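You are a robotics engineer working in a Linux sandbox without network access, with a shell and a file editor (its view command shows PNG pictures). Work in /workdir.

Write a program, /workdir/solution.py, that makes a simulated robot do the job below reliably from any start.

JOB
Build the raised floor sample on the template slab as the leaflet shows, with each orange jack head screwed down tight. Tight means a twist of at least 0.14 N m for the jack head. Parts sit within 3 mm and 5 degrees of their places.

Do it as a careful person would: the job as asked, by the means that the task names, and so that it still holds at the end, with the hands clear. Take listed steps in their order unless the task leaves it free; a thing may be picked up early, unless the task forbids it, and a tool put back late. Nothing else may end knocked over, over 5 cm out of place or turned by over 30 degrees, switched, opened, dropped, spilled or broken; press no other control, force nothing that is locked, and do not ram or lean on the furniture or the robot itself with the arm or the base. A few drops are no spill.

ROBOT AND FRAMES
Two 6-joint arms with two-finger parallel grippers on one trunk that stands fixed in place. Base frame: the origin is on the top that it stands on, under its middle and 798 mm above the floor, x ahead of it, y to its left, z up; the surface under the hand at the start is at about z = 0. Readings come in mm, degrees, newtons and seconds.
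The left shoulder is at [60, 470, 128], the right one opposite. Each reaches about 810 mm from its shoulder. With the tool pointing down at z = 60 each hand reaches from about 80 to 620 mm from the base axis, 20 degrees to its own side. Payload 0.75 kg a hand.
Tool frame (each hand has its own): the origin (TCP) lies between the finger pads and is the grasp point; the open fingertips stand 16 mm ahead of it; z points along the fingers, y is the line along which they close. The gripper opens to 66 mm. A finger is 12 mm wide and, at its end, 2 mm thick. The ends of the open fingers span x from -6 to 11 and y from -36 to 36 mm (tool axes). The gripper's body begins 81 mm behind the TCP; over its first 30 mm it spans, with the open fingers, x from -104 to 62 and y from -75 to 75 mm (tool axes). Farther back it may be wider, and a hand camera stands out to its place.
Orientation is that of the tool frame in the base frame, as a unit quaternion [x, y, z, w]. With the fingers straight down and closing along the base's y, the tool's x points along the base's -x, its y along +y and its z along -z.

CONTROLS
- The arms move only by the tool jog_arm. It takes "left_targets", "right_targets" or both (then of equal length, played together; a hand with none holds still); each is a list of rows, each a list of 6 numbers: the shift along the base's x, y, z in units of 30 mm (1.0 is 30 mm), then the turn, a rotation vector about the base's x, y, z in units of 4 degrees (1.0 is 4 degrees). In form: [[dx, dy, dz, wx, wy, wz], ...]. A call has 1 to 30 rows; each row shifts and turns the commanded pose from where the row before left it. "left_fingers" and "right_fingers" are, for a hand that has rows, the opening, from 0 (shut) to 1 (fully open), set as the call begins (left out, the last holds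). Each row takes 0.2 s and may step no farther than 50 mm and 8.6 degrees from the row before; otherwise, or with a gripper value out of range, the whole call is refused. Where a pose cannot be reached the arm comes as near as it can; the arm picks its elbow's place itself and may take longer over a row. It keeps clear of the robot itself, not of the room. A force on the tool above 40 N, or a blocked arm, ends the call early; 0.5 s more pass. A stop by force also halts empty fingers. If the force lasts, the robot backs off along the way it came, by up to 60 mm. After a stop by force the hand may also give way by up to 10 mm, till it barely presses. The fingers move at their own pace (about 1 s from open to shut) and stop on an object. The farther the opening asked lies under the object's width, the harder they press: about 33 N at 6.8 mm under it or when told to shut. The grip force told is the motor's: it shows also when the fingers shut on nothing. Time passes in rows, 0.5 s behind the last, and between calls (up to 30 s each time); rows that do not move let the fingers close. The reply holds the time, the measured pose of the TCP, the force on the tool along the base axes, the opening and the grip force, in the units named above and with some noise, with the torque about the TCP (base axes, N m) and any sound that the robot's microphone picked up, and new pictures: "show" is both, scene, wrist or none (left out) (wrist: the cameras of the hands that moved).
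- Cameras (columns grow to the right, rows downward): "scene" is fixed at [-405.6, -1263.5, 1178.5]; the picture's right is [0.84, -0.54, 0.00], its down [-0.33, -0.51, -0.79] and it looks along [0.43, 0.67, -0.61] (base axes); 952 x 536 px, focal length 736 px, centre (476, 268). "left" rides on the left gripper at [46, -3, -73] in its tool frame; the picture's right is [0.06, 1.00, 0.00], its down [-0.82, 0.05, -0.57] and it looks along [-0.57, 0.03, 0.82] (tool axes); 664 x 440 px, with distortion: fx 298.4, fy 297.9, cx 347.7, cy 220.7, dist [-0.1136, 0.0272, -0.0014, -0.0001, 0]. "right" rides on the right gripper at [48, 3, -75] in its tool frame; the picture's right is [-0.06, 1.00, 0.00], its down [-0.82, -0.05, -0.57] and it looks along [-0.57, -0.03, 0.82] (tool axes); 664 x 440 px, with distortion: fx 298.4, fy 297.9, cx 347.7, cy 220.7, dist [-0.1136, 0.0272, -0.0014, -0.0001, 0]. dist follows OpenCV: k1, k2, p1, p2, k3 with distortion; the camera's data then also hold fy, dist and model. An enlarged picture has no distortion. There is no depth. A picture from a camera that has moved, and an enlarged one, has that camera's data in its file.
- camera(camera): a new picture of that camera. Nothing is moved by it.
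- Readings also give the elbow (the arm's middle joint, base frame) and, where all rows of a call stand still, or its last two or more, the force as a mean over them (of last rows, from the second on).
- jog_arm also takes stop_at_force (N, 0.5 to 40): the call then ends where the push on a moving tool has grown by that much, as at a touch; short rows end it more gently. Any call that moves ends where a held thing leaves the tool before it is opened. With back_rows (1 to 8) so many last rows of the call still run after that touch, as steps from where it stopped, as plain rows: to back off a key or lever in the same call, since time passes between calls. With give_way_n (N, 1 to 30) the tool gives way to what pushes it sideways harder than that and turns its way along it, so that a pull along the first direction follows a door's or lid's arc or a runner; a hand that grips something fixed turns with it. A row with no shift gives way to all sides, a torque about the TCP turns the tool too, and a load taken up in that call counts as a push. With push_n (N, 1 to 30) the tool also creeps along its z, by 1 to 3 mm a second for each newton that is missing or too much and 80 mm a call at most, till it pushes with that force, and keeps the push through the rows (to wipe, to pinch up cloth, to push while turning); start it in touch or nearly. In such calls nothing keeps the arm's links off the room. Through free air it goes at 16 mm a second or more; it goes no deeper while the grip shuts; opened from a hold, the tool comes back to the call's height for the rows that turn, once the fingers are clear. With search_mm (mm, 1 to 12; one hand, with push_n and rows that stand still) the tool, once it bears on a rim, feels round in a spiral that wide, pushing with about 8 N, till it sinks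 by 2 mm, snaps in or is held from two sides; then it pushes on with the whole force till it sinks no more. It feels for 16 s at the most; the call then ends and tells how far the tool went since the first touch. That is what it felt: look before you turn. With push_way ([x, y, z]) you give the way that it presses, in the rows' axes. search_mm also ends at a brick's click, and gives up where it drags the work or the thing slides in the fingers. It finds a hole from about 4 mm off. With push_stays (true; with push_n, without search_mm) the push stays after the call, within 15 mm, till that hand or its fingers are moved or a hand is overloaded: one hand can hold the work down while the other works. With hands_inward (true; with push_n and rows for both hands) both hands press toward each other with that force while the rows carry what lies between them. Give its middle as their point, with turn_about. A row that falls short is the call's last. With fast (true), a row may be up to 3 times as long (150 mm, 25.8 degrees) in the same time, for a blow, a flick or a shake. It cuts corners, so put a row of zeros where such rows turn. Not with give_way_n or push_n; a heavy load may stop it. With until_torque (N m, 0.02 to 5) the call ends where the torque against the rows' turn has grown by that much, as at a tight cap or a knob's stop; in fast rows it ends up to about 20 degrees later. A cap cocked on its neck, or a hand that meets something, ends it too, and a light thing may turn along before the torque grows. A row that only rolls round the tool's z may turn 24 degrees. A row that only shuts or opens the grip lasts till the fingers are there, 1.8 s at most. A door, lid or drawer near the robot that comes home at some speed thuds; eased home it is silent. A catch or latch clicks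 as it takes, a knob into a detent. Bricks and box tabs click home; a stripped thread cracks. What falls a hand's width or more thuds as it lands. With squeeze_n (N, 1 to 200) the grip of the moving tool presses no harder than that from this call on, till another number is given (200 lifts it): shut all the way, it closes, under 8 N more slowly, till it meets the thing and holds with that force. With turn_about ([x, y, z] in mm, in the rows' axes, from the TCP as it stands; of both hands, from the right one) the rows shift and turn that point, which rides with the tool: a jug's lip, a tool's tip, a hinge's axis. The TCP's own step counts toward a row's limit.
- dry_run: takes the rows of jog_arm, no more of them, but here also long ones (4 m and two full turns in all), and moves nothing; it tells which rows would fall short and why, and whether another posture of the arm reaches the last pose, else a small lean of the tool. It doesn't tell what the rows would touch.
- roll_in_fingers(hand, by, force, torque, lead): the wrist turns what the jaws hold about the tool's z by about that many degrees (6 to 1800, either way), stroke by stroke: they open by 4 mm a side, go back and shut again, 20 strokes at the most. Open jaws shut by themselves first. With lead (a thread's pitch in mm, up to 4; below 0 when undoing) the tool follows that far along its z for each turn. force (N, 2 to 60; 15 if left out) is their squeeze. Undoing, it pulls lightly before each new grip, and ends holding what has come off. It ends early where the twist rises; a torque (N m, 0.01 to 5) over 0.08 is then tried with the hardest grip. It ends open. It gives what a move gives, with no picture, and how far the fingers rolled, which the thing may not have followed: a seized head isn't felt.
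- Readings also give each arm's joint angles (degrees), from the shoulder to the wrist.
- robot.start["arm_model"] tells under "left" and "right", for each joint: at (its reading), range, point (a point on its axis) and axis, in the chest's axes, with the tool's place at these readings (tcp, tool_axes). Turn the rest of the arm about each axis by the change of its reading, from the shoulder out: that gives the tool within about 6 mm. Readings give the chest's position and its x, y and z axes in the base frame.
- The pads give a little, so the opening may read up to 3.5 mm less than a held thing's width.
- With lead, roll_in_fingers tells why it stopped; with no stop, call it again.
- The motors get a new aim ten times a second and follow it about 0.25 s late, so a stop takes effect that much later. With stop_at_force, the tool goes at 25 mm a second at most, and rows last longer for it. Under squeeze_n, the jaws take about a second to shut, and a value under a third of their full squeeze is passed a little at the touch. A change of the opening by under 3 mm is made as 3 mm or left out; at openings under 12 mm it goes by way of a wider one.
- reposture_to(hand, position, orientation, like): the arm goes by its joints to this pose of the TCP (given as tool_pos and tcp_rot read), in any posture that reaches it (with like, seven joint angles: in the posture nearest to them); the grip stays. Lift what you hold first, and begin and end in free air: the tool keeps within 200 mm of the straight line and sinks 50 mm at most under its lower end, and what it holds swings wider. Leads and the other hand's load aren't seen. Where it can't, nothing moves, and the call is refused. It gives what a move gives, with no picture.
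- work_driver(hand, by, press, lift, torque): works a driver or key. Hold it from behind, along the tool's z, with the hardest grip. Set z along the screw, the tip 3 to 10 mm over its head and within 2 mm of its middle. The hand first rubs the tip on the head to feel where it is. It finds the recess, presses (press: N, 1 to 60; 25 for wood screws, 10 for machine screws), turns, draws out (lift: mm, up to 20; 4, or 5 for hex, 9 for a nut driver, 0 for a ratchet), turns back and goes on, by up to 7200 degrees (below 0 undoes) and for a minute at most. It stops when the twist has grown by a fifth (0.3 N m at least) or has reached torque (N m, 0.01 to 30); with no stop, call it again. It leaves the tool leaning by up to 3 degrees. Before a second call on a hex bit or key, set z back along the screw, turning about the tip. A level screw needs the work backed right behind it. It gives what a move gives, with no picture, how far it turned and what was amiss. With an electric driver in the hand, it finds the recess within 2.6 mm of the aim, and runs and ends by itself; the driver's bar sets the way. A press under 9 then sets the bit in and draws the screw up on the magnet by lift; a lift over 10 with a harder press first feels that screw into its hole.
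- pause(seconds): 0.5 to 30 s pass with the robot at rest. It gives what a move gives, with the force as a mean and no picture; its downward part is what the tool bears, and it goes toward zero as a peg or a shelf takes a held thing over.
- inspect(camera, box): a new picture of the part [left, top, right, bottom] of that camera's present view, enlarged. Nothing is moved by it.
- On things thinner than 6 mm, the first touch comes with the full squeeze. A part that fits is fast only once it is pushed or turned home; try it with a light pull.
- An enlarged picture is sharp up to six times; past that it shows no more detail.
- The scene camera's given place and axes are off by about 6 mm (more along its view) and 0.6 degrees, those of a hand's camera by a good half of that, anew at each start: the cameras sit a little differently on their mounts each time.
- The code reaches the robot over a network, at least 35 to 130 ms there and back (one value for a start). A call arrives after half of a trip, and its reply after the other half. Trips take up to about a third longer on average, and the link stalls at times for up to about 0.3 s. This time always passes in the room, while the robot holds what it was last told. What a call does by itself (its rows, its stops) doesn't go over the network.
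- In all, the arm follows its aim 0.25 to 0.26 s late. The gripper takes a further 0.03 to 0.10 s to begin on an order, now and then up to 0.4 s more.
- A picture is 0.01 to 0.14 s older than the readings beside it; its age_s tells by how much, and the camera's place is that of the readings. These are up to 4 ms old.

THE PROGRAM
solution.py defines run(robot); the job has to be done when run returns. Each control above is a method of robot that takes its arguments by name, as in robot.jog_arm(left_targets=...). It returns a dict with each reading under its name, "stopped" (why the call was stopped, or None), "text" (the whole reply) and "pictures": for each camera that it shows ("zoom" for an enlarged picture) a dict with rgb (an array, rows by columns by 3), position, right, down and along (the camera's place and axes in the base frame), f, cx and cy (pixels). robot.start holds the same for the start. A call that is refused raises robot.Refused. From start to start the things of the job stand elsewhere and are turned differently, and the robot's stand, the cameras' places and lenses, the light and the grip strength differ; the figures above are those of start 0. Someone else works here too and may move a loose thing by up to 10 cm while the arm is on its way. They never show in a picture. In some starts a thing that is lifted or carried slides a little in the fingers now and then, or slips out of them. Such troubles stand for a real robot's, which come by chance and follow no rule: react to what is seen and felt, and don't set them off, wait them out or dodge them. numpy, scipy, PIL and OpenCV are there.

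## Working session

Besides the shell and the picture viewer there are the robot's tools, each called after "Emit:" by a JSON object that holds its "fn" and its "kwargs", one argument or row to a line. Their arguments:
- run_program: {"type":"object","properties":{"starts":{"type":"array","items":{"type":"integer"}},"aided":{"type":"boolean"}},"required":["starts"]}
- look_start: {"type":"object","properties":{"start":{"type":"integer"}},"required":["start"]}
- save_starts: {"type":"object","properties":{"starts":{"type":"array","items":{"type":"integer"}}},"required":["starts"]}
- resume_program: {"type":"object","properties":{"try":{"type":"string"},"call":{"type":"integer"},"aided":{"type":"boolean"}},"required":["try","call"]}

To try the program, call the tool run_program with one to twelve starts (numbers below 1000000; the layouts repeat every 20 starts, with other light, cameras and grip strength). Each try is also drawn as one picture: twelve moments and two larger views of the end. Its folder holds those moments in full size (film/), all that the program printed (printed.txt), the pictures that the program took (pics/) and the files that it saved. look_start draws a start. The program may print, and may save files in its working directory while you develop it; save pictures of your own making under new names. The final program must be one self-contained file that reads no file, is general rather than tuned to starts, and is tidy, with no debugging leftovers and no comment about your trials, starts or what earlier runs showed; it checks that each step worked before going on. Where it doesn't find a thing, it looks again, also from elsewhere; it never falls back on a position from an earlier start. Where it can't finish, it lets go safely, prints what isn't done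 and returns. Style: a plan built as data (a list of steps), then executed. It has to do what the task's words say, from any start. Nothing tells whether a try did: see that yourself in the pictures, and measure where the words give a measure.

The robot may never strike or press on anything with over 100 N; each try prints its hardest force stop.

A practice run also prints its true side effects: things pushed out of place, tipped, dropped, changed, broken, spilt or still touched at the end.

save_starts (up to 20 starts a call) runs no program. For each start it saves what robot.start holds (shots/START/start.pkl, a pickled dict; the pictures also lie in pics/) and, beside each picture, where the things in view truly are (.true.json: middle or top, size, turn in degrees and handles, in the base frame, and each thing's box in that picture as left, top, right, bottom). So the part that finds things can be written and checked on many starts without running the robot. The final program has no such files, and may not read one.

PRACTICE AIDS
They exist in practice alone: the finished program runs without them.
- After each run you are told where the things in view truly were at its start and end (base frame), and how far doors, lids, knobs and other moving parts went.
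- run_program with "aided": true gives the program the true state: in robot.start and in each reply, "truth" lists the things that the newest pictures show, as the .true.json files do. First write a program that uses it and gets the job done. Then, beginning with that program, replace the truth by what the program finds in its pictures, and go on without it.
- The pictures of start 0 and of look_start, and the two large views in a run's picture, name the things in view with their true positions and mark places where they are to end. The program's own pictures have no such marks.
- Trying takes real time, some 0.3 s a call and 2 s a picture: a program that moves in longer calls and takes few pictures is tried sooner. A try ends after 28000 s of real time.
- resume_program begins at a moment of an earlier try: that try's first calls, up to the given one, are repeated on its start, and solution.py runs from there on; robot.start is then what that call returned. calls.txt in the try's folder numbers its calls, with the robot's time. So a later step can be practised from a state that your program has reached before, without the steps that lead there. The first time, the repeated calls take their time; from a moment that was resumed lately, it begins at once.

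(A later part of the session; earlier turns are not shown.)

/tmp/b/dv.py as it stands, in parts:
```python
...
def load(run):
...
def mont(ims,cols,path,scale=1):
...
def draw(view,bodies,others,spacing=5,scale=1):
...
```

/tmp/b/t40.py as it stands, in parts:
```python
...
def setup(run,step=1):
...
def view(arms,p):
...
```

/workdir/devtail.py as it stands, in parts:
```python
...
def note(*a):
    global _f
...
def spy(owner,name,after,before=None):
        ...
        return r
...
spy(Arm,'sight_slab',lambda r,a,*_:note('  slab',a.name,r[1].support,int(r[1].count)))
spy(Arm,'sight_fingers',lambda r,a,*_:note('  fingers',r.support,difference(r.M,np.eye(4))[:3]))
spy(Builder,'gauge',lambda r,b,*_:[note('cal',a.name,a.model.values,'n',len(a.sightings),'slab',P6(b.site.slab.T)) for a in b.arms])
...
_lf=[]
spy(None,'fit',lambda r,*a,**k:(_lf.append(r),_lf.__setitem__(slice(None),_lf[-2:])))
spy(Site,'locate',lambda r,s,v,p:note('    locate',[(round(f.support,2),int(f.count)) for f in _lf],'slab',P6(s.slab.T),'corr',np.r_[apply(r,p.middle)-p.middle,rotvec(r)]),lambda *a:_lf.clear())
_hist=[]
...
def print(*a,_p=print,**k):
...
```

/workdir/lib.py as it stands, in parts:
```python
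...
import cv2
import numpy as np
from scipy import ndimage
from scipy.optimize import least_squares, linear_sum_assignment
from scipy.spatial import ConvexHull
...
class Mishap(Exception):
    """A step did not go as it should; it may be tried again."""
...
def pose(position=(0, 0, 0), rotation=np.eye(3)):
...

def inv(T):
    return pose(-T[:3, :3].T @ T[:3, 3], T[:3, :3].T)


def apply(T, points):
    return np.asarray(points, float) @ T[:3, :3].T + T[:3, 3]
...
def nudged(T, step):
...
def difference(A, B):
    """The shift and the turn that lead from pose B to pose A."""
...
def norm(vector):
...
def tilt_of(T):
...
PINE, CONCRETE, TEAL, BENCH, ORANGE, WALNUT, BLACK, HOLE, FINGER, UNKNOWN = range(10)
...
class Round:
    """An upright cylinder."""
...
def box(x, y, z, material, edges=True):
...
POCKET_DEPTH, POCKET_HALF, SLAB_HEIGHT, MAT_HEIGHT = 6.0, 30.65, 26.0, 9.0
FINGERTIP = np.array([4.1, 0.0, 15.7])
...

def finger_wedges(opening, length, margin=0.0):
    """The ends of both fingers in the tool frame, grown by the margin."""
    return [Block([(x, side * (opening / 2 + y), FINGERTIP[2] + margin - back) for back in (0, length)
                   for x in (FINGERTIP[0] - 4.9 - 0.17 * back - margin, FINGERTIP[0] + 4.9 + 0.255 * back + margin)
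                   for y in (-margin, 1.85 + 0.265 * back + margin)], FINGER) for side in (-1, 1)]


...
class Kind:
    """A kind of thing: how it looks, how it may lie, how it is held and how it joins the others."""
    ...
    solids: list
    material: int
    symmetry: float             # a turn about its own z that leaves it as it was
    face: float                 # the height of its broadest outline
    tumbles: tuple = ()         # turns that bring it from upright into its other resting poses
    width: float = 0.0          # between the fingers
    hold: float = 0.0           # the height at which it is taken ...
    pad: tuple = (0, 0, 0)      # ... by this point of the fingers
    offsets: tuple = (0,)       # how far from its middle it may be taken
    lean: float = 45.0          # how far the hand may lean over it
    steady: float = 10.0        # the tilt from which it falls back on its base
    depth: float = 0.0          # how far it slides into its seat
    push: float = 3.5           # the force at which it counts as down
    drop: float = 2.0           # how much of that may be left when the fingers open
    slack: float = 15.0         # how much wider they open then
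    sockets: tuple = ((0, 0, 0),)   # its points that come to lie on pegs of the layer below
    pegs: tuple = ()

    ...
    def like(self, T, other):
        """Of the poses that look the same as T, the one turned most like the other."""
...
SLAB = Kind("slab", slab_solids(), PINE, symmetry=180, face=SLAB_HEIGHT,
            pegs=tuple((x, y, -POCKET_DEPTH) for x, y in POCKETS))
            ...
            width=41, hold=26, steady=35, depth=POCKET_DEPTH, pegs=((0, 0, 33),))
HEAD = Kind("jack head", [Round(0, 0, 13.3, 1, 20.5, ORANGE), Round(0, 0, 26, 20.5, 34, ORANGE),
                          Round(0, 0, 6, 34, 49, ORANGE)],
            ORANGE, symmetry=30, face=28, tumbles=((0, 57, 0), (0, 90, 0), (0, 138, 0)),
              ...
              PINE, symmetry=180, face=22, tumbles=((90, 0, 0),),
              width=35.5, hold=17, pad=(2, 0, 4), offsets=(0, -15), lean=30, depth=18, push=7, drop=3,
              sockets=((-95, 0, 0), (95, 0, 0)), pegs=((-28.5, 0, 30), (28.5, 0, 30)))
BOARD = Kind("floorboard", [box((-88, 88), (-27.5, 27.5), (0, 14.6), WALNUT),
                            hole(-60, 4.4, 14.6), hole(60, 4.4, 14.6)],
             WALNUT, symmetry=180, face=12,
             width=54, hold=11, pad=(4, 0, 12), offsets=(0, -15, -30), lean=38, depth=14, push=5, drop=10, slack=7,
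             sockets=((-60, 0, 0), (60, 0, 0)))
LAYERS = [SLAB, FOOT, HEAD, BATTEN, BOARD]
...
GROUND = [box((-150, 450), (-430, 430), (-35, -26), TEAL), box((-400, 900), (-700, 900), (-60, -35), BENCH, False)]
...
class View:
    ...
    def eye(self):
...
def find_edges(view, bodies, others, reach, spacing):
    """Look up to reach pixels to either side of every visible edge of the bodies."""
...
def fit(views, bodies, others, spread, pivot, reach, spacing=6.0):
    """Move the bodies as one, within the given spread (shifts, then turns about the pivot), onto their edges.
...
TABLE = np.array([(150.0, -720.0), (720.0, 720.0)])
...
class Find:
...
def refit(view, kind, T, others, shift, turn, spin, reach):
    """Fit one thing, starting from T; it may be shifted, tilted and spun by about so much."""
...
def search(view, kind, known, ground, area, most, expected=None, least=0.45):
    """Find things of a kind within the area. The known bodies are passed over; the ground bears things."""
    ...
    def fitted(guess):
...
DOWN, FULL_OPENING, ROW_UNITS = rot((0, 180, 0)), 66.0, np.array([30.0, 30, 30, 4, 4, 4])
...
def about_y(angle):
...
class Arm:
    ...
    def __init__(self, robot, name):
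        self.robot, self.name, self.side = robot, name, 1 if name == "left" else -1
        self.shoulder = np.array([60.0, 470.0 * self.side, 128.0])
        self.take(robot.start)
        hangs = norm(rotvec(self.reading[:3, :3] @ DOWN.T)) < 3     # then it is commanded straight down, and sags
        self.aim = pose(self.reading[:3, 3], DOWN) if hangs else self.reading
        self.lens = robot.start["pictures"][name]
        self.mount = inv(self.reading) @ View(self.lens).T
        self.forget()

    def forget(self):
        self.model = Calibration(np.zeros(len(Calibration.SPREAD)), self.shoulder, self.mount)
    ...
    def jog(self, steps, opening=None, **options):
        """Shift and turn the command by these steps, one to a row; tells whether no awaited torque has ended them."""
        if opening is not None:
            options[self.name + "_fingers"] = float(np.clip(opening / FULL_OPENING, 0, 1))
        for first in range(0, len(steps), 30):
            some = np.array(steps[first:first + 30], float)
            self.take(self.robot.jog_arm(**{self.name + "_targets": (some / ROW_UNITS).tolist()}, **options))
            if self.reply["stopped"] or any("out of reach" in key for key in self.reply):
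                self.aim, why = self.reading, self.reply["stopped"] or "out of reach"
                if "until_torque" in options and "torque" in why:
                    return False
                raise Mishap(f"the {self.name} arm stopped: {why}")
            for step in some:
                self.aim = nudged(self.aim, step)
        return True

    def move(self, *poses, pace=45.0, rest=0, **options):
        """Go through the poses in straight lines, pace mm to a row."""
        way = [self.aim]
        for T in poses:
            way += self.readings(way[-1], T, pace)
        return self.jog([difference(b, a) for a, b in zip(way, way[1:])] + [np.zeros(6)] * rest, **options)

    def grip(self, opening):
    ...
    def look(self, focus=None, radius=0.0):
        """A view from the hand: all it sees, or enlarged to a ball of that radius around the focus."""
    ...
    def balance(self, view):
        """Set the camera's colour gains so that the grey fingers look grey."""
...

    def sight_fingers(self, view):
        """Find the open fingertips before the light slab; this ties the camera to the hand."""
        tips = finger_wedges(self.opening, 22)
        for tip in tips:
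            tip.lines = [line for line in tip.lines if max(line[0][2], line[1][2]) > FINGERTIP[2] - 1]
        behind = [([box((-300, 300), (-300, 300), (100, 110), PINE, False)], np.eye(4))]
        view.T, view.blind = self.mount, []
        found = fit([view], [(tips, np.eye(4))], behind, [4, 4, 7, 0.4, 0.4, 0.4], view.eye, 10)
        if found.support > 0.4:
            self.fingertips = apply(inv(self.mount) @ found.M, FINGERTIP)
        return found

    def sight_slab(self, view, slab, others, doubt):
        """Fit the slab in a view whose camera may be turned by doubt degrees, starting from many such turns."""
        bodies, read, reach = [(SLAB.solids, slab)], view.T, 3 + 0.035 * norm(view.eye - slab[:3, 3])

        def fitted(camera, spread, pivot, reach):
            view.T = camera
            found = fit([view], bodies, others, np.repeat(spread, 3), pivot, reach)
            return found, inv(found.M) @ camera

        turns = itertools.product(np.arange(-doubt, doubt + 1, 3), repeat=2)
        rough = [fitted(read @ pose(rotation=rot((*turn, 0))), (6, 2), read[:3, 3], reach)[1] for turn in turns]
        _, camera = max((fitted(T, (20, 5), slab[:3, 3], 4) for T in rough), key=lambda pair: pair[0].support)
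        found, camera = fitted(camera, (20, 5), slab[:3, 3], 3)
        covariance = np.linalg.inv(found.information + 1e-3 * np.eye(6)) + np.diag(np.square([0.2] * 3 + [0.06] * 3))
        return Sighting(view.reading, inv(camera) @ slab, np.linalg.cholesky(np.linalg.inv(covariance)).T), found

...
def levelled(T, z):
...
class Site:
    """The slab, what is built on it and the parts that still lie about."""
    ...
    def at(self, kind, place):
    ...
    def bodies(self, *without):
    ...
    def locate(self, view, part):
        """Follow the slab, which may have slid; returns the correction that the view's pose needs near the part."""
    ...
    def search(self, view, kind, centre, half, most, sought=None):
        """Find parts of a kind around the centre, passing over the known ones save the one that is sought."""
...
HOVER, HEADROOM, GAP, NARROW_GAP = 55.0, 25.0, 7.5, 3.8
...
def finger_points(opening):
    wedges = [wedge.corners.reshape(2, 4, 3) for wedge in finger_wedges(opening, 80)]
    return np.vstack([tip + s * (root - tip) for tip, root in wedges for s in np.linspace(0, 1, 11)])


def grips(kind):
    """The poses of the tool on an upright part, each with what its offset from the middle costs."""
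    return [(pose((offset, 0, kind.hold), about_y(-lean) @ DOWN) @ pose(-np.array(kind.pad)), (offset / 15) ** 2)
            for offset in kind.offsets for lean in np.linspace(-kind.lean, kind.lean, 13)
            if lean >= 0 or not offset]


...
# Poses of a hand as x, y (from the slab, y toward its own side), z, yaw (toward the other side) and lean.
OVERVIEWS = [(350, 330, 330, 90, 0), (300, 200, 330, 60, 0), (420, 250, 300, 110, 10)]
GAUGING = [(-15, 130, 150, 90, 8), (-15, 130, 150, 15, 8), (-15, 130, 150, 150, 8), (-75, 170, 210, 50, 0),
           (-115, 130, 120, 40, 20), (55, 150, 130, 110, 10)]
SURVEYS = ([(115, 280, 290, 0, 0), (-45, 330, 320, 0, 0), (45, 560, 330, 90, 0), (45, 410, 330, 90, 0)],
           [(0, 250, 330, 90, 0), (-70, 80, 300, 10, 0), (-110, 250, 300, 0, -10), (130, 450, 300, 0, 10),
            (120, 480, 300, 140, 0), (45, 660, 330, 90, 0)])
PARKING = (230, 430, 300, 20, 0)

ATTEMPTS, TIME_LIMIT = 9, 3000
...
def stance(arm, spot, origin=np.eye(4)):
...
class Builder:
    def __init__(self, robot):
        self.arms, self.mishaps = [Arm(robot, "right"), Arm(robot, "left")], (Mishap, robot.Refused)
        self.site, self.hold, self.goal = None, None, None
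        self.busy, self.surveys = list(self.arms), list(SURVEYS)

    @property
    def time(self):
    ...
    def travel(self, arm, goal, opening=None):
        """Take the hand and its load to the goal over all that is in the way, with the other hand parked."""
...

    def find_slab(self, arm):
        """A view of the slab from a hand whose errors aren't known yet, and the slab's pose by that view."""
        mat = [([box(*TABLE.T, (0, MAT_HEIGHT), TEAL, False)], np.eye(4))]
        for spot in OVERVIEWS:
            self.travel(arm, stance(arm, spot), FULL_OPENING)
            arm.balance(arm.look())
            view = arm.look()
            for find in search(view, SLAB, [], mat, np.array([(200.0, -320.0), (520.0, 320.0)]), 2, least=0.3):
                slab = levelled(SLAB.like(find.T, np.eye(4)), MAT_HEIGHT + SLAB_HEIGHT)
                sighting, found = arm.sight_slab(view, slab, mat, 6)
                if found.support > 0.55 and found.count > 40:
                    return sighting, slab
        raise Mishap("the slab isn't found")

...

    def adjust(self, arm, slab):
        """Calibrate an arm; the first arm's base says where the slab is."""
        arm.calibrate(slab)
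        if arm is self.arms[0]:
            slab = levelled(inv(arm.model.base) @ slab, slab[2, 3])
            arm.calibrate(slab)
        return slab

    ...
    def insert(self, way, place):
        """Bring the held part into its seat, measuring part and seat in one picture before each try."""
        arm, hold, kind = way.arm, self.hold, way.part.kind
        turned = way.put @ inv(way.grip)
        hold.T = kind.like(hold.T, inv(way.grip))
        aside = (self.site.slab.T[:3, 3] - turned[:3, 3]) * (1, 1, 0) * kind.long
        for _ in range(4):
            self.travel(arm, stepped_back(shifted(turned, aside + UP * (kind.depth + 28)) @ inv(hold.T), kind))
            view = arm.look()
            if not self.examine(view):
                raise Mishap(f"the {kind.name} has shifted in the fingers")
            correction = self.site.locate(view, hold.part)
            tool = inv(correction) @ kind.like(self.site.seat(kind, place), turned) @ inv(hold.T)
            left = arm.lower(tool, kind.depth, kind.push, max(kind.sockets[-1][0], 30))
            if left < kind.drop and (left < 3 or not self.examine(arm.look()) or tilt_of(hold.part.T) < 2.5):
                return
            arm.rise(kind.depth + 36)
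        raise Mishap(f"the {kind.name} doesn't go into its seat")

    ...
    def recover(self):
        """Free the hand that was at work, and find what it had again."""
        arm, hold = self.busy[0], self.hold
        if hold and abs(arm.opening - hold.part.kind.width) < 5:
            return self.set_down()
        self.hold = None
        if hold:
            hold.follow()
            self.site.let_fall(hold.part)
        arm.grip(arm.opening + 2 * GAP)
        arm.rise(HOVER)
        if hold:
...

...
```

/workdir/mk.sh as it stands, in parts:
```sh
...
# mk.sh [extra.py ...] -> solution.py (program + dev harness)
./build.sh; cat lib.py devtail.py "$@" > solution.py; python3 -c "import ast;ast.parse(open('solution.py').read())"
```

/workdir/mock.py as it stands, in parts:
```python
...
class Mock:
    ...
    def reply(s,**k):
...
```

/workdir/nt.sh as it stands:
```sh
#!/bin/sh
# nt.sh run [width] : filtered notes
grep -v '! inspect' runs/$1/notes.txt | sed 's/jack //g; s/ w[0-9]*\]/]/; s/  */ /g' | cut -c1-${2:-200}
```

View /workdir/v_a.png

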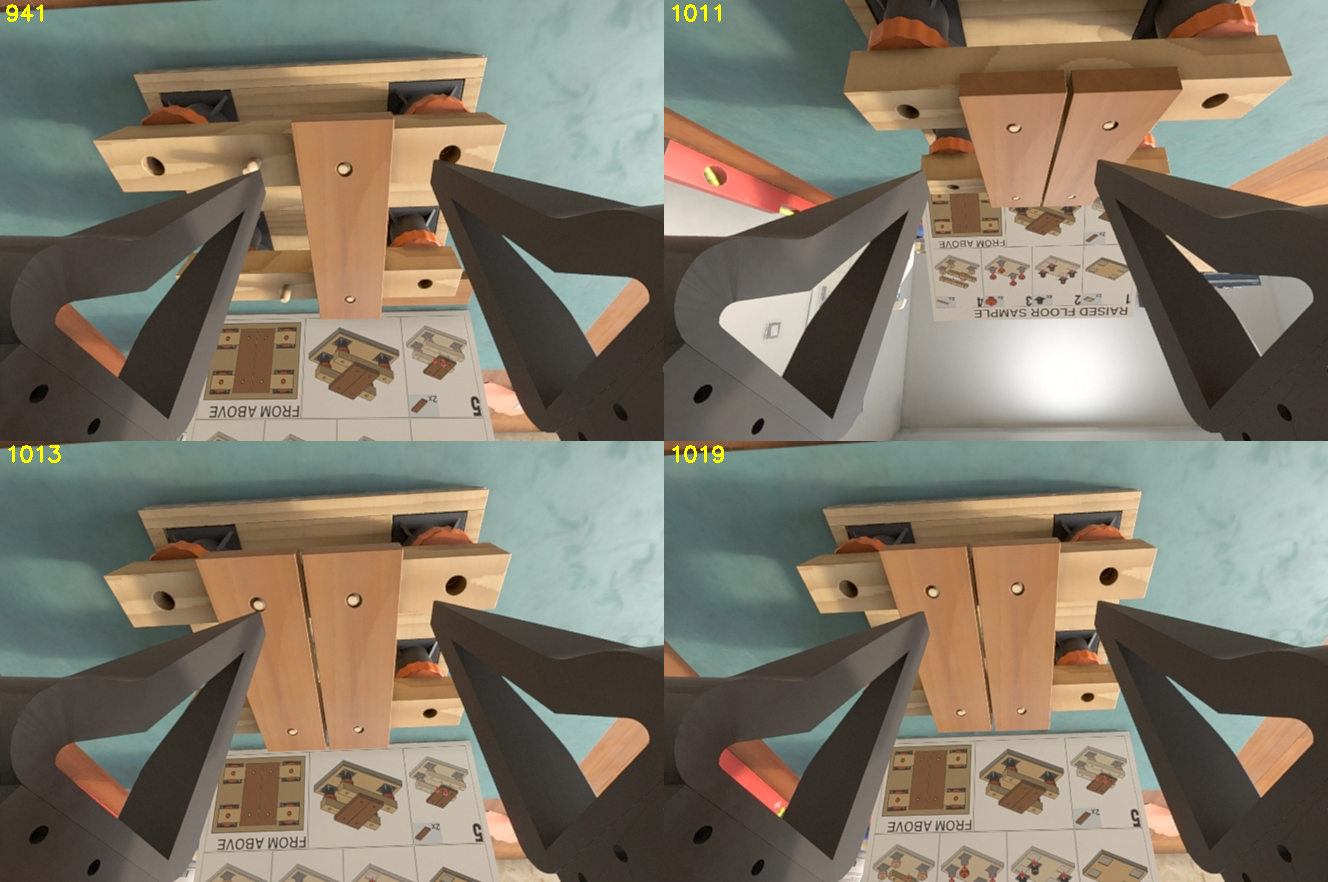

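```bash
cd /workdir; ./nt.sh 017_start77 200 | awk '/STEP 17/{p=1} p' | head -5; cat > t59.py <<'E'
import sys,dv,t40,numpy as np
from lib import *
np.set_printoptions(suppress=True,precision=1,linewidth=220)
L,P,S,arms,site=t40.setup('runs/017_start77',17)
for p in site.parts: print(p.kind.name,p.place,p.middle,round(tilt_of(p.T),1))
v=t40.view(arms,[p for p in P if p['n']==1013][0])
part=site.at(BOARD,(0,28.5,0))
T,s=refit(v,BOARD,part.T,site.bodies(part),3,2,2,6);print(s,difference(T,part.T))
dv.mont([dv.draw(v,[(BOARD.solids,part.T)],site.bodies(part),4,2),dv.draw(v,[(BOARD.solids,T)],site.bodies(part),4,2)],2,'v_a.png',.6)
E
python3 t59.py
```

```text
[1011 t1357] STEP 17 check floorboard at (0, 28.5)
[1013 t1359] locate [(0.73, 167)] slab [ 352.7 -125.3 35. 0. 0.3] corr [ 0.1 -0.4 0.1 0.3 0.1 0. ]
[1013 t1359] refit floorboard 0.04 [ 0.6 0.4 0. -0. -0. -0.2]
[1013 t1359] refit floorboard 0.04 [-0.3 0.5 0. 0. 0. -0.1]
[1013 t1359] measured False floorboard [ 0.7 29.2 78.1 1.1 -0.5]
jack head (60, -95, 0) [ 411.7 -220.3   74.5] 1.5
jack head (60, 95, 0) [411.  -30.3  76. ] 1.3
jack head (-60, -95, 0) [ 291.  -220.5   75.4] 1.3
jack head (-60, 95, 0) [291.1 -29.   75.4] 0.5
jack foot (-60, 95, 0) [292.  -29.6  48.4] 0.2
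floorboard (0, -28.5, 0) [ 351.8 -153.9  120.9] 0.3
jack foot (60, -95, 0) [ 411.6 -219.6   48.1] 0.6
jack foot (-60, -95, 0) [ 291.1 -219.4   47.5] 0.4
batten (-60, 0, 90) [ 292.4 -124.8  105.1] 0.3
jack foot (60, 95, 0) [412.1 -29.9  48.3] 0.9
floorboard (0, 28.5, 0) [353.1 -96.2 120.4] 1.1
batten (60, 0, 90) [ 412.1 -124.5  105.8] 0.5
0.5201295927987328 [0.7 0.1 0.5 0.5 0.1 0.8]
```

View /workdir/v_a.png

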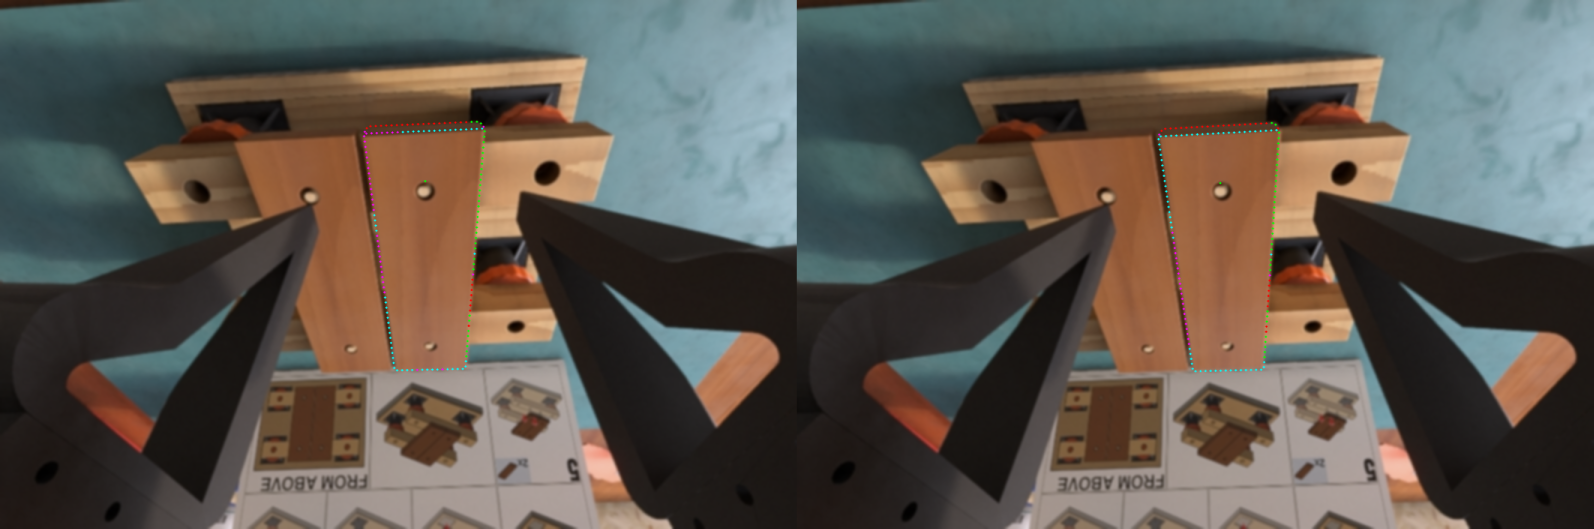

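```bash
cd /workdir; cat >> t59.py <<'E'
part.place=None
v=t40.view(arms,[p for p in P if p['n']==1013][0])
seat=BOARD.like(site.seat(BOARD,(0,28.5,0)),part.T)
v.T=site.locate(v,part)@v.T
for T0 in (seat,part.T):
    f=fit([v],[(BOARD.solids,T0)],site.bodies(part),[3,3,3,2,2,2],apply(T0,BOARD.middle),6,4);print(f.support,f.count,difference(f.M@T0,T0))
    e=find_edges(v,[(BOARD.solids,f.M@T0)],site.bodies(part),4,4);print(len(e.points),e.worth.sum())
dv.mont([dv.draw(v,[(BOARD.solids,T0)],site.bodies(part),4,2),dv.draw(v,[(BOARD.solids,f.M@T0)],site.bodies(part),4,2)],2,'v_a.png',.6)
print([ (e[0],e[1],e[2]) for e in L if 1011<=e[0]<=1013 and e[1]=='inspect'],[(p['n'],p['cam'],p['file']) for p in P if 1010<p['n']<1016])
E
python3 t59.py | tail -5
```

```text
0.562011813717216 49.2153745272166 [-3.9 -0.9  1.4 -0.  -2.3  0.3]
156 92.2
0.5146280670811316 40.732811509471574 [ 1.  -0.4  0.4  0.5  0.   0.7]
151 84.41
[(1011, 'inspect', {'camera': 'right', 'box': [0, 0, 664, 440]}), (1013, 'inspect', {'camera': 'right', 'box': [0, 0, 664, 440]})] [(1011, 'right', 'runs/017_start77/pics/1070_zoom.png'), (1013, 'right', 'runs/017_start77/pics/1072_zoom.png'), (1015, 'right', 'runs/017_start77/pics/1074_zoom.png')]
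```

```bash
cd /workdir; python3 - <<'E'
import pickle,numpy as np
S=pickle.load(open('runs/017_start77/snaps.pkl','rb'))
print([(k,float('%.1e'%abs(s['slab'][:3,:3].T@s['slab'][:3,:3]-np.eye(3)).max())) for k,s in S.items()])
E
for r in 61 62 64 65 66 68 69 70 74 77 78; do echo $r $(grep ' stroke ' runs/017_start$r/notes.txt | awk '{printf "%d%s ", $5, ($6=="True"?"T|":"")}') $(grep 'measured True jack head' runs/017_start$r/notes.txt | sed 's/.*\[//; s/\]//' | awk '$3<22{printf "%s ",$3}'); done; grep ' stroke ' runs/017_start6[1-4]/notes.txt | grep True | sed 's/.*stroke//' | awk '{print $1,$2,$4,$5,$(NF-3),$(NF-2),$(NF-1),$NF}'
```

```text
[(1, 5.7e-19), (2, 6.4e-15), (3, 2.6e-14), (4, 1.1e-13), (5, 4.2e-13), (6, 1.7e-12), (7, 6.7e-12), (8, 2.7e-11), (9, 1.1e-10), (10, 4.3e-10), (11, 1.7e-09), (12, 1.8e-06), (13, 7.1e-06), (14, 2.8e-05), (15, 0.00011), (16, 0.00045), (17, 0.0018)]
61 300 300 300 180T| 300 300 299 180T| 299 300 299 180T| 300 300 299 181T| 1T| 14.9 15. 14.8 15.5 15.6
62 299 300 300 180T| 300 300 300 180T| 300 300 300 179T| 300 300 300 180T| 14.9 15.6 15.1 15.2
64 300 300 299 181T| 300 300 300 180T| 299 299 299 180T| 300 299 300 180T| 14.5 15.4 15.3 14.9
65 300 300 300 180T| 300 299 299 181T| 300 300 299 187T| 299 299 299 183T| 15. 15.7 15.3 16.2
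66 299 299 299 182T| 299 300 300 179T| 299 300 299 180T| 299 300 300 180T| 15.3 15.4 15.5 16.
68 300 300 299 181T| 299 300 299 182T| 300 300 299 181T| 300 300 300 180T| 15.1 15.6 15.6 16.4
69 299 299 299 182T| 300 300 300 180T| 300 300 300 181T| 299 300 300 181T| 15.8 15.9 15.5 16.5
70 299 300 300 180T| 300 299 301 179T| 299 300 299 180T| 300 300 300 179T| 14.5 15.8 15. 15.
74 299 300 299 180T| 299 300 300 180T| 300 299 299 180T| 300 299 300 181T| 14.9 15.2 15.3 15.6
77 300 299 299 182T| 299 299 299 181T| 300 299 299 181T| 300 300 299 180T| 14.5 15.4 16. 15.4
78 299 299 300 181T| 299 300 300 180T| 300 300 300 180T| 1T| 299 299 299 180T| 1T| 0T| 15.1 16.1 15.5 15.3 16.4 15.9 15.6
180.37 True 50.2 z76.3 -142:0.01,17,76.0 26:-0.11,1,73.9 27:0.22,14,73.9 28:0.49,14,73.9
180.34 True 49.5 z75.7 -145:-0.03,17,75.5 -142:0.00,17,75.4 29:0.00,5,73.2 30:0.37,12,73.2
180.02 True 51.2 z79.1 143:0.01,18,78.4 140:0.02,17,78.3 -31:0.03,4,76.9 -31:0.36,15,76.7
181.62 True 49.5 z75.4 -27:-0.02,2,73.1 -28:0.26,12,72.8 -31:0.27,12,72.7 -33:0.38,11,72.7
1.46 True 50.2 z74.7 50.2 z74.7 147:0.27,19,74.4 147:0.69,19,74.4
180.11 True 49.6 z77.1 -142:0.07,20,76.5 -139:0.04,20,76.5 31:0.01,4,74.4 32:0.38,14,74.2
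180.16 True 49.3 z74.9 -141:0.05,18,74.6 -138:0.04,17,74.5 32:0.01,4,72.5 33:0.46,10,72.3
179.62 True 50.9 z83.4 147:0.05,14,83.1 144:0.04,16,83.1 -26:0.01,5,81.4 -26:0.38,16,81.2
180.41 True 49.6 z77.0 147:0.08,18,76.8 144:0.04,19,76.7 -28:0.03,3,74.7 -28:0.39,13,74.4
181.6 True 49.9 z76.6 19:-0.05,-1,74.3 20:0.24,16,73.9 23:0.26,13,73.9 25:0.41,14,73.9
180.54 True 49.6 z75.4 -150:0.04,17,75.1 -147:0.01,19,75.0 25:0.02,4,73.0 25:0.37,13,72.7
180.79 True 49.8 z77.2 151:0.07,12,76.9 148:0.07,15,76.8 -23:-0.03,-1,75.4 -24:0.35,15,74.9
180.94 True 49.3 z77.2 150:0.06,16,76.8 148:0.06,16,76.8 -24:-0.03,6,74.1 -25:0.39,10,74.1
```

```bash
cd /workdir
python3 - <<'E'
import re
def sub(f,a,b,n=1):
    s=open('src/'+f).read();assert s.count(a)==n,(f,a,s.count(a));open('src/'+f,'w').write(s.replace(a,b))
sub('a_geom.py','''def inv(T):
    return pose(-T[:3, :3].T @ T[:3, 3], T[:3, :3].T)


''','')
sub('a_geom.py','import numpy as np\n','import numpy as np\nfrom numpy.linalg import inv\n')
sub('c_parts.py','''HEAD = Kind("jack head", [Round(0, 0, 13.3, 1, 20.5, ORANGE), Round(0, 0, 26, 20.5, 34, ORANGE),
                          Round(0, 0, 6, 34, 49, ORANGE)],''','''HEAD = Kind("jack head", [Round(0, 0, r, z0, z1, ORANGE) for r, z0, z1 in
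                          ((13.3, 1, 20.5), (26.1, 20.5, 33), (25.1, 33, 34), (6, 34, 48), (4, 51.9, 52))],''')
sub('c_parts.py','def finger_wedges(opening, length, margin=0.0):','def finger_wedges(opening, length, margin=0.0, taper=0.265):')
sub('c_parts.py','1.85 + 0.265 * back','1.85 + taper * back')
sub('c_parts.py','''    offsets: tuple = (0,)       # how far from its middle it may be taken
''','''    offsets: tuple = ((0, 0),)  # how far from its middle, and how much higher, it may be taken
''')
sub('c_parts.py','''              width=35.5, hold=17, pad=(2, 0, 4), offsets=(0, -15), lean=30, depth=18, push=7, drop=3,
              sockets''','''              width=35.5, hold=17, pad=(2, 0, 4), offsets=((0, 0), (-15, 0), (0, 14)), lean=30,
              depth=18, push=7, drop=3, sockets''')
sub('c_parts.py','''             width=54, hold=11, pad=(4, 0, 12), offsets=(0, -15, -30), lean=38, depth=14, push=5, drop=10, slack=7,
             sockets''','''             width=54, hold=11, pad=(4, 0, 12), offsets=((0, 0), (-15, 0), (-30, 0)), lean=38,
             depth=14, push=5, drop=10, slack=7, sockets''')
sub('g_plan.py','finger_wedges(opening, 80)]','finger_wedges(opening, 80, taper=0.5)]')
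sub('g_plan.py','np.linspace(0, 1, 11)])','np.linspace(0, 1, 15) ** 1.5])')
sub('g_plan.py','''    return [(pose((offset, 0, kind.hold), about_y(-lean) @ DOWN) @ pose(-np.array(kind.pad)), (offset / 15) ** 2)
            for offset in kind.offsets for lean in np.linspace(-kind.lean, kind.lean, 13)
            if lean >= 0 or not offset]''','''    return [(pose((along, 0, kind.hold + up), about_y(-lean) @ DOWN) @ pose(-np.array(kind.pad)),
             (along / 15) ** 2 + up / 2)
            for along, up in kind.offsets for lean in np.linspace(-kind.lean, kind.lean, 13)
            if lean >= 0 or not along]''')
sub('e_arm.py','''        self.forget()

    def forget''','''        self.shut = False
        self.forget()

    def forget''')
sub('e_arm.py','''            options[self.name + "_fingers"] = float(np.clip(opening / FULL_OPENING, 0, 1))
''','''            options[self.name + "_fingers"], self.shut = float(np.clip(opening / FULL_OPENING, 0, 1)), opening == 0
''')
sub('e_arm.py','''            if self.reply["stopped"] or any("out of reach" in key for key in self.reply):
                self.aim, why = self.reading, self.reply["stopped"] or "out of reach"
                if "until_torque" in options and "torque" in why:
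                    return False
                raise Mishap(f"the {self.name} arm stopped: {why}")
            for step in some:
                self.aim = nudged(self.aim, step)
        return True
''','''            for step in some:
                self.aim = nudged(self.aim, step)
            why = self.reply["stopped"]
            if why or any("out of reach" in key for key in self.reply):
                short, self.aim = norm(difference(self.aim, self.reading)), self.reading
                if why and "until_torque" in options and "torque" in why:
                    return False
                if why or short > 20:
                    raise Mishap(f"the {self.name} arm stopped: {why or 'out of reach'}")
        return True
''')
sub('e_arm.py','''    def sight_fingers(self, view):
        """Find the open fingertips before the light slab; this ties the camera to the hand."""
''','''    def sight_fingers(self, views):
        """Find the open fingertips in the view that shows them best; this ties the camera to the hand."""
''')
sub('e_arm.py','''        view.T, view.blind = self.mount, []
        found = fit([view], [(tips, np.eye(4))], behind, [4, 4, 7, 0.4, 0.4, 0.4], view.eye, 10)
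        if found.support > 0.4:
            self.fingertips = apply(inv(self.mount) @ found.M, FINGERTIP)
        return found
''','''        for view in views:
            view.T, view.blind = self.mount, []
        found = max((fit([view], [(tips, np.eye(4))], behind, [4, 4, 7, 0.4, 0.4, 0.4], view.eye, 10)
                     for view in views), key=lambda found: found.support)
        if found.support < 0.45:
            raise Mishap(f"the {self.name} camera doesn't show the fingertips")
        self.fingertips = apply(inv(self.mount) @ found.M, FINGERTIP)
''')
sub('e_arm.py','''        found, camera = fitted(camera, (20, 5), slab[:3, 3], 3)
''','''        found, camera = fitted(camera, (20, 5), slab[:3, 3], 3)
        view.T = read
''')
sub('h_job.py','''OVERVIEWS = [(350, 330, 330, 90, 0), (300, 200, 330, 60, 0), (420, 250, 300, 110, 10)]
''','''OVERVIEWS = [(0, 300, 330, 90, 0), (-50, 200, 330, 60, 0), (70, 250, 300, 110, 10)]
''')
sub('h_job.py','''PARKING = (230, 430, 300, 20, 0)
''','''PARKING, AHEAD = (230, 430, 300, 20, 0), pose((350, 0, 0))
''')
sub('h_job.py','''        self.busy, self.surveys = list(self.arms), list(SURVEYS)
''','''        self.busy, self.surveys = list(self.arms), list(SURVEYS)
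        self.overviews = {arm: itertools.cycle(OVERVIEWS) for arm in self.arms}
''')
s=open('src/h_job.py').read()
a=s.index('    def find_slab(');b=s.index('    def adjust(')
s=s[:a]+'''    def find_slab(self, arm, known):
        """Sight the slab from a hand whose errors aren't known yet; returns its pose, a known one by choice."""
        mat = [([box(*TABLE.T, (0, MAT_HEIGHT), TEAL, False)], np.eye(4))]
        for spot in itertools.islice(self.overviews[arm], len(OVERVIEWS)):
            self.travel(arm, stance(arm, spot, *known or [AHEAD]), FULL_OPENING)
            arm.balance(arm.look())
            view = arm.look()
            finds = search(view, SLAB, [], mat, np.array([(200.0, -320.0), (520.0, 320.0)]), 3, least=0.3)
            guesses = known + [levelled(SLAB.like(find.T, np.eye(4)), MAT_HEIGHT + SLAB_HEIGHT) for find in finds]
            fits = [(*arm.sight_slab(view, slab, mat, 6), slab) for slab in guesses]
            for sighting, found, slab in sorted(fits, key=lambda fitted: -fitted[1].support):
                if found.support > 0.55 and found.count > 40:
                    arm.sightings.append(sighting)
                    return known[0] if known else slab
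        raise Mishap("the slab isn't found")

    def gauge(self, _step):
        """Calibrate both arms on the slab, which also fixes where the slab is."""
        self.site, known = None, []
        for arm in self.arms:
            arm.forget()
            slab, closeups = self.find_slab(arm, known), []
            for spot in GAUGING:
                slab = self.adjust(arm, slab)
                self.travel(arm, stance(arm, spot, slab))
                closeups.append(arm.look(apply(arm.tool, FINGERTIP), 34))
                sighting, found = arm.sight_slab(arm.look(), slab, [(GROUND, slab)], 6 if len(arm.sightings) < 3 else 3)
                if found.support > 0.55:
                    arm.sightings.append(sighting)
            arm.sight_fingers(closeups)
            known = [self.adjust(arm, slab)]
            if len(arm.sightings) < 5:
                raise Mishap(f"the {arm.name} camera didn't see the slab well enough")
        self.site = Site(known[0])

'''+s[b:]
open('src/h_job.py','w').write(s)
sub('h_job.py','''        aside = (self.site.slab.T[:3, 3] - turned[:3, 3]) * (1, 1, 0) * kind.long
        for _ in range(4):
            self.travel(''','''        for over_middle, probe in ((False, 0), (True, 0), (False, 1.2), (False, -1.2)):
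            aside = (self.site.slab.T[:3, 3] - turned[:3, 3]) * (1, 1, 0) * (over_middle or kind.long)
            self.travel(''')
sub('h_job.py','''turned) @ inv(hold.T)
            left''','''turned) @ inv(hold.T) @ pose((probe, 0, 0))
            left''')
sub('h_job.py','''        arm.grip(arm.opening + 2 * GAP)
''','''        if arm.shut:
            arm.grip(arm.opening + 2 * GAP)
''')
s=open('devtail.py').read()
s=s.replace("spy(Arm,'sight_fingers',lambda r,a,*_:note('  fingers',r.support,difference(r.M,np.eye(4))[:3]))","spy(Arm,'sight_fingers',lambda r,a,*_:note('  fingers',[(round(f.support,2),*difference(f.M,np.eye(4))[:3].round(1).tolist()) for f in _lf]))")
s=s.replace("_lf[-2:])))","_lf[-6:])))").replace("int(f.count)) for f in _lf]","int(f.count)) for f in _lf[-2:]]")
open('devtail.py','w').write(s)
E
./mk.sh; awk 'length>120' lib.py; cat mock.py | head -150
```

```text
"""crude stand-in robot: ideal kinematics, ray-cast pictures; for catching logic and reach errors"""
import sys,json,pickle,os,importlib.util
sp=importlib.util.spec_from_file_location('sol',os.environ.get('SOL','/workdir/solution.py'));S=importlib.util.module_from_spec(sp);sys.modules['sol']=S;sp.loader.exec_module(S)
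from sol import *
K={'jack foot':FOOT,'jack head':HEAD,'pine batten':BATTEN,'drilled floorboard':BOARD}
class Mock:
    class Refused(Exception): pass
    def __init__(s,n):
        st=pickle.load(open('/workdir/shots/%d/start.pkl'%n,'rb'));s.start=st;s.t=0
        t=json.load(open('/workdir/shots/%d/pics/000_scene.true.json'%n));t=t if isinstance(t,list) else t['things']
        c=[e for e in t if e['name']=='template slab'][0]['centre'];s.S=flat(c[0],c[1],35);s.parts=[]
        for e in t:
            if e['name'] in K:
                k=K[e['name']];T=k.resting((0,57,0) if e['tilt']>30 else (0,0,0),e['yaw']+(90 if k is BOARD else 0))
                s.parts.append([k,shifted(T,np.r_[e['centre'][:2],9 if abs(e['centre'][1]-c[1])<445 and e['tilt']<30 else 0])])
        s.aim={h:pose(st[h+'_tool_pos'],Rotation.from_quat(st[h+'_tcp_rot']).as_matrix()) for h in('left','right')};s.at=dict(s.aim)
        s.mount={h:inv(s.aim[h])@View(st['pictures'][h]).T for h in s.aim};s.aim={h:pose(T[:3,3],DOWN) for h,T in s.aim.items()};s.w={h:66. for h in s.aim};s.held={h:None for h in s.aim};s.F={h:0 for h in s.aim};s.M={h:0 for h in s.aim};s.screwing=False
    def reply(s,**k):
        r=dict(time_s=s.t,stopped=None,text='',pictures={});r.update(k)
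        for h in s.aim: r.update({h+'_tool_pos':s.at[h][:3,3].tolist(),h+'_tcp_rot':Rotation.from_matrix(s.at[h][:3,:3]).as_quat().tolist(),h+'_grip_width':s.w[h],h+'_wrist_force':[0,0,s.F[h]],h+'_gripper_force':0,h+'_torque':[0,0,s.M[h]],h+'_joint angles':np.r_[0,backward(s.at[h],np.array([60,470 if h=='left' else -470,128.]))]})
        return r
    def floor(s,p):
        k,T=p;l=inv(s.S)@T
        if abs(l[0,3])<100 and abs(l[1,3])<130: return {FOOT:29,HEAD:62,BATTEN:83.6,BOARD:113.6}[k]
        return 9+p[1][2,3]-apply(T,k.corners)[:,2].min() if abs(l[1,3])<420 and tilt_of(T)<30 else -5
    def jog_arm(s,**k):
        h='left' if 'left_targets' in k else 'right';sh=np.array([60,470 if h=='left' else -470,128.]);s.t+=.6;out={}
        if h+'_fingers' in k:
            w=66*k[h+'_fingers']
            if s.held[h] and w>s.w[h]+2 and s.screwing: s.held[h]=None;s.screwing=False;s.M[h]=0
            if s.held[h] and w>s.w[h]+2: s.held[h][0][1][2,3]=min(s.held[h][0][1][2,3],s.floor(s.held[h][0])) if s.floor(s.held[h][0])>0 else s.held[h][0][1][2,3];s.held[h]=None
            if not s.held[h]:
                s.w[h]=w
                for p in s.parts:
                    d=apply(inv(s.at[h]),apply(p[1],(0,0,p[0].hold)))
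                    if w==0 and abs(d[1])<6 and norm(d-p[0].pad)<(36 if p[0].radius>60 else 6) and abs((s.at[h]@[*p[0].pad,1])[2]-apply(p[1],(0,0,p[0].hold))[2])<5: s.held[h]=(p,inv(s.at[h])@p[1]);s.w[h]=p[0].width;s.screwing=p[0] is HEAD and p[1][2,3]>45
        for row in k[h+'_targets']:
            d=np.array(row)*(30,30,30,4,4,4);assert norm(d[:3])<=50 and norm(d[3:])<=8.6,d
            s.aim[h]=s.at[h]=nudged(s.aim[h],d);s.t+=.2;s.F[h]=0
            q=backward(s.aim[h],sh)
            if q[2]<30 or (q>JOINT_RANGE[:,1]+5).any() or (q<JOINT_RANGE[:,0]-5).any(): out={'out of reach':q.round().tolist()}
            if s.screwing:
                p,T=s.held[h];a=-d[5];room=(p[1][2,3]-49.6)*90;p[1]=nudged(p[1],np.r_[0,0,-min(a,room)/90,0,0,-min(a,room)]);s.at[h]=p[1]@inv(T)
                s.M[h]=s.M[h]+max(a-room,0)*.1
                if s.M[h]>k.get('until_torque',9): s.aim[h]=s.at[h];s.M[h]=0;return s.reply(stopped='the torque grew by the amount asked')
            elif s.held[h]:
                p,T=s.held[h];p[1]=s.at[h]@T;up=s.floor(p)-p[1][2,3]
                if 0<up<20: s.at[h]=raised(s.aim[h],up);s.F[h]=up;p[1]=s.at[h]@T
                cl=Relief([(q[0].solids,q[1]) for q in s.parts if q is not p]+[(SLAB.solids,s.S),(LEAFLET,s.S)]).clearance(apply(p[1],p[0].corners))
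                if cl<5 and norm(d[:2])>8: S.note('MOCK low carry',cl)
        return s.reply(**out)
    def inspect(s,camera,box):
        L=s.start['pictures'][camera];z=664/(box[2]-box[0]);T=s.at[camera]@s.mount[camera]
        p=dict(f=L['f']*z*.88,cx=(L['cx']-box[0])*z,cy=(L['cy']-box[1])*z,position=T[:3,3],right=T[:3,0],down=T[:3,1],along=T[:3,2],rgb=np.zeros((440,664,3),np.uint8));v=View(p)
        px=np.mgrid[0:664,0:440].transpose(2,1,0).reshape(-1,2)
        d,m,n,o=cast([(GROUND,s.S),(LEAFLET[::4],s.S),(SLAB.solids,s.S),(finger_wedges(s.w[camera],80),s.at[camera])]+[(k.solids,T) for k,T in s.parts],v.eye,v.rays(px))
        p['rgb']=np.clip(COLOURS[m]*(.7+.35*n@unit(np.array([.3,.5,.8])))[:,None]+np.random.randn(len(m),3),0,255).reshape(440,664,3).astype(np.uint8)
        cv2.imwrite('p%03d.png'%(len(S.LOG)+1),p['rgb'][...,::-1])
        return dict(pictures={'zoom':p})
if __name__=='__main__':
    n=int(sys.argv[1]);os.makedirs('/workdir/mock/%d'%n,exist_ok=True);os.chdir('/workdir/mock/%d'%n)
    m=Mock(n);S.run(m)
    for k,T in m.parts: S.note('FINAL',k.name,P6(inv(m.S)@T))
```

```bash
cd /workdir; export OMP_NUM_THREADS=1; (python3 mock.py 12 > mock12.out 2>&1 &) ; python3 mock.py 6 > mock6.out 2>&1; sleep 15; for n in 12 6; do echo == $n; tail -3 mock$n.out; grep -E 'MISHAP|fingers|MOCK|FINAL|shifting|winding' mock/$n/notes.txt | tr -s ' ' | cut -c1-170; done
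```

```text
== 12
[22 t24 w17] fingers [(0.82, -0.0, -0.0, -0.0), (0.83, -0.0, 0.0, 0.0), (0.72, 0.0, 0.0, -0.0), (0.66, 0.0, 0.0, -0.0), (0.75, -0.0, 0.0, 0.0), (0.77, -0.0, 0.0, 0.0)]
[44 t48 w35] fingers [(0.78, -0.0, 0.0, 0.0), (0.81, -0.0, -0.0, 0.0), (0.73, 0.0, -0.0, -0.0), (0.65, 0.0, 0.0, -0.0), (0.7, -0.0, -0.0, -0.0), (0.71, -0.0, -0.0, 0.0)]
[208 t216 w80] winding right [ 404.8 -175.2 88.9 180. 10.5] 300
[307 t377 w84] winding right [ 285. -175.2 88.8 180. 22.6] 300
[407 t539 w89] winding left [ 404.9 14.9 88.9 177. -172.8] 120
[583 t778 w93] winding left [285. 14.9 89. 180. -93.7] 300
[811 t1073 w110] FINAL jack foot [60. 95. -6. 0. 90.]
[811 t1073 w110] FINAL jack foot [-60. -95. -6. 0.1 90. ]
[811 t1073 w110] FINAL jack foot [-60. 95. -6. 0.1 -90. ]
[811 t1073 w110] FINAL jack foot [ 60. -95. -6. 0.1 -90. ]
[811 t1073 w110] FINAL batten [59.8 -0.1 48.6 0.1 90. ]
[811 t1073 w110] FINAL floorboard [ -0.2 -28.4 78.6 0.2 -0.1]
[811 t1073 w110] FINAL batten [-60. 0.2 48.6 0.1 -90.1]
[811 t1073 w110] FINAL floorboard [ -0.1 28.6 78.6 0. 179.9]
[811 t1073 w110] FINAL jack head [ -60. 95.1 14.6 0.2 -171. ]
[811 t1073 w110] FINAL jack head [ 60. -95.1 14.6 0. -8. ]
[811 t1073 w110] FINAL jack head [ 60. 95.1 14.6 0. -62. ]
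[811 t1073 w110] FINAL jack head [-60. -95.1 14.6 0. 10. ]
== 6
the fingers missed the batten
the fingers missed the batten
[22 t24 w17] fingers [(0.81, -0.0, -0.0, 0.0), (0.65, -0.0, 0.0, 0.0), (0.8, -0.0, 0.0, 0.0), (0.67, 0.0, -0.0, -0.0), (0.8, -0.0, 0.0, 0.0), (0.78, -0.0, 0.0, 0.0)]
[44 t48 w34] fingers [(0.78, -0.0, 0.0, 0.0), (0.81, -0.0, -0.0, 0.0), (0.72, 0.0, 0.0, -0.0), (0.66, 0.0, -0.0, -0.0), (0.71, 0.0, -0.0, -0.0), (0.71, -0.0, -0.0, 0.0)]
[208 t218 w81] winding right [ 404.9 -125.2 88.8 180. 15. ] 300
[307 t378 w85] winding right [ 285.1 -125.2 88.7 180. 26.9] 300
[407 t541 w89] winding left [404.9 64.9 89.1 180. -79.6] 300
[506 t702 w93] winding left [284.9 64.9 88.7 180. -91. ] 300
[584 t847 w97] MISHAP the fingers missed the batten [(0.87, 132), (0.54, 113)]
[593 t860 w98] MISHAP the fingers missed the batten [(0.88, 127), (0.88, 127)]
[752 t1021 w114] FINAL jack foot [60. 95. -6. 0. -0.]
[752 t1021 w114] FINAL jack foot [ 60. -94.9 -6. 0.1 0. ]
[752 t1021 w114] FINAL jack foot [-60. 95. -6. 0.1 0. ]
[752 t1021 w114] FINAL jack foot [ -60. -94.9 -6. 0.1 -180. ]
[752 t1021 w114] FINAL batten [ 59.8 -0.2 48.6 0.2 -90. ]
[752 t1021 w114] FINAL floorboard [ 0. -28.4 78.6 0.1 -0.1]
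[752 t1021 w114] FINAL batten [-60.2 0.2 48.6 0.3 -90. ]
[752 t1021 w114] FINAL floorboard [ 0. 28.5 78.6 0.1 179.9]
[752 t1021 w114] FINAL jack head [-60. 95.1 14.6 0.1 -41. ]
[752 t1021 w114] FINAL jack head [ 60. -95.1 14.6 0.1 -166. ]
[752 t1021 w114] FINAL jack head [ 60. 95.2 14.6 0.2 -60. ]
[752 t1021 w114] FINAL jack head [-60. -95. 14.6 0.1 -20. ]
```

```bash
cd /workdir; sed -i 's/abs((s.at\[h\]@\[\*p\[0\].pad,1\])\[2\]-apply(p\[1\],(0,0,p\[0\].hold))\[2\])<5/-5<(s.at[h]@[*p[0].pad,1])[2]-apply(p[1],(0,0,p[0].hold))[2]<5+14*(p[0] is BATTEN)/' mock.py; rm -rf src_018; cp -r src src_018
```

```text
(no output)
```

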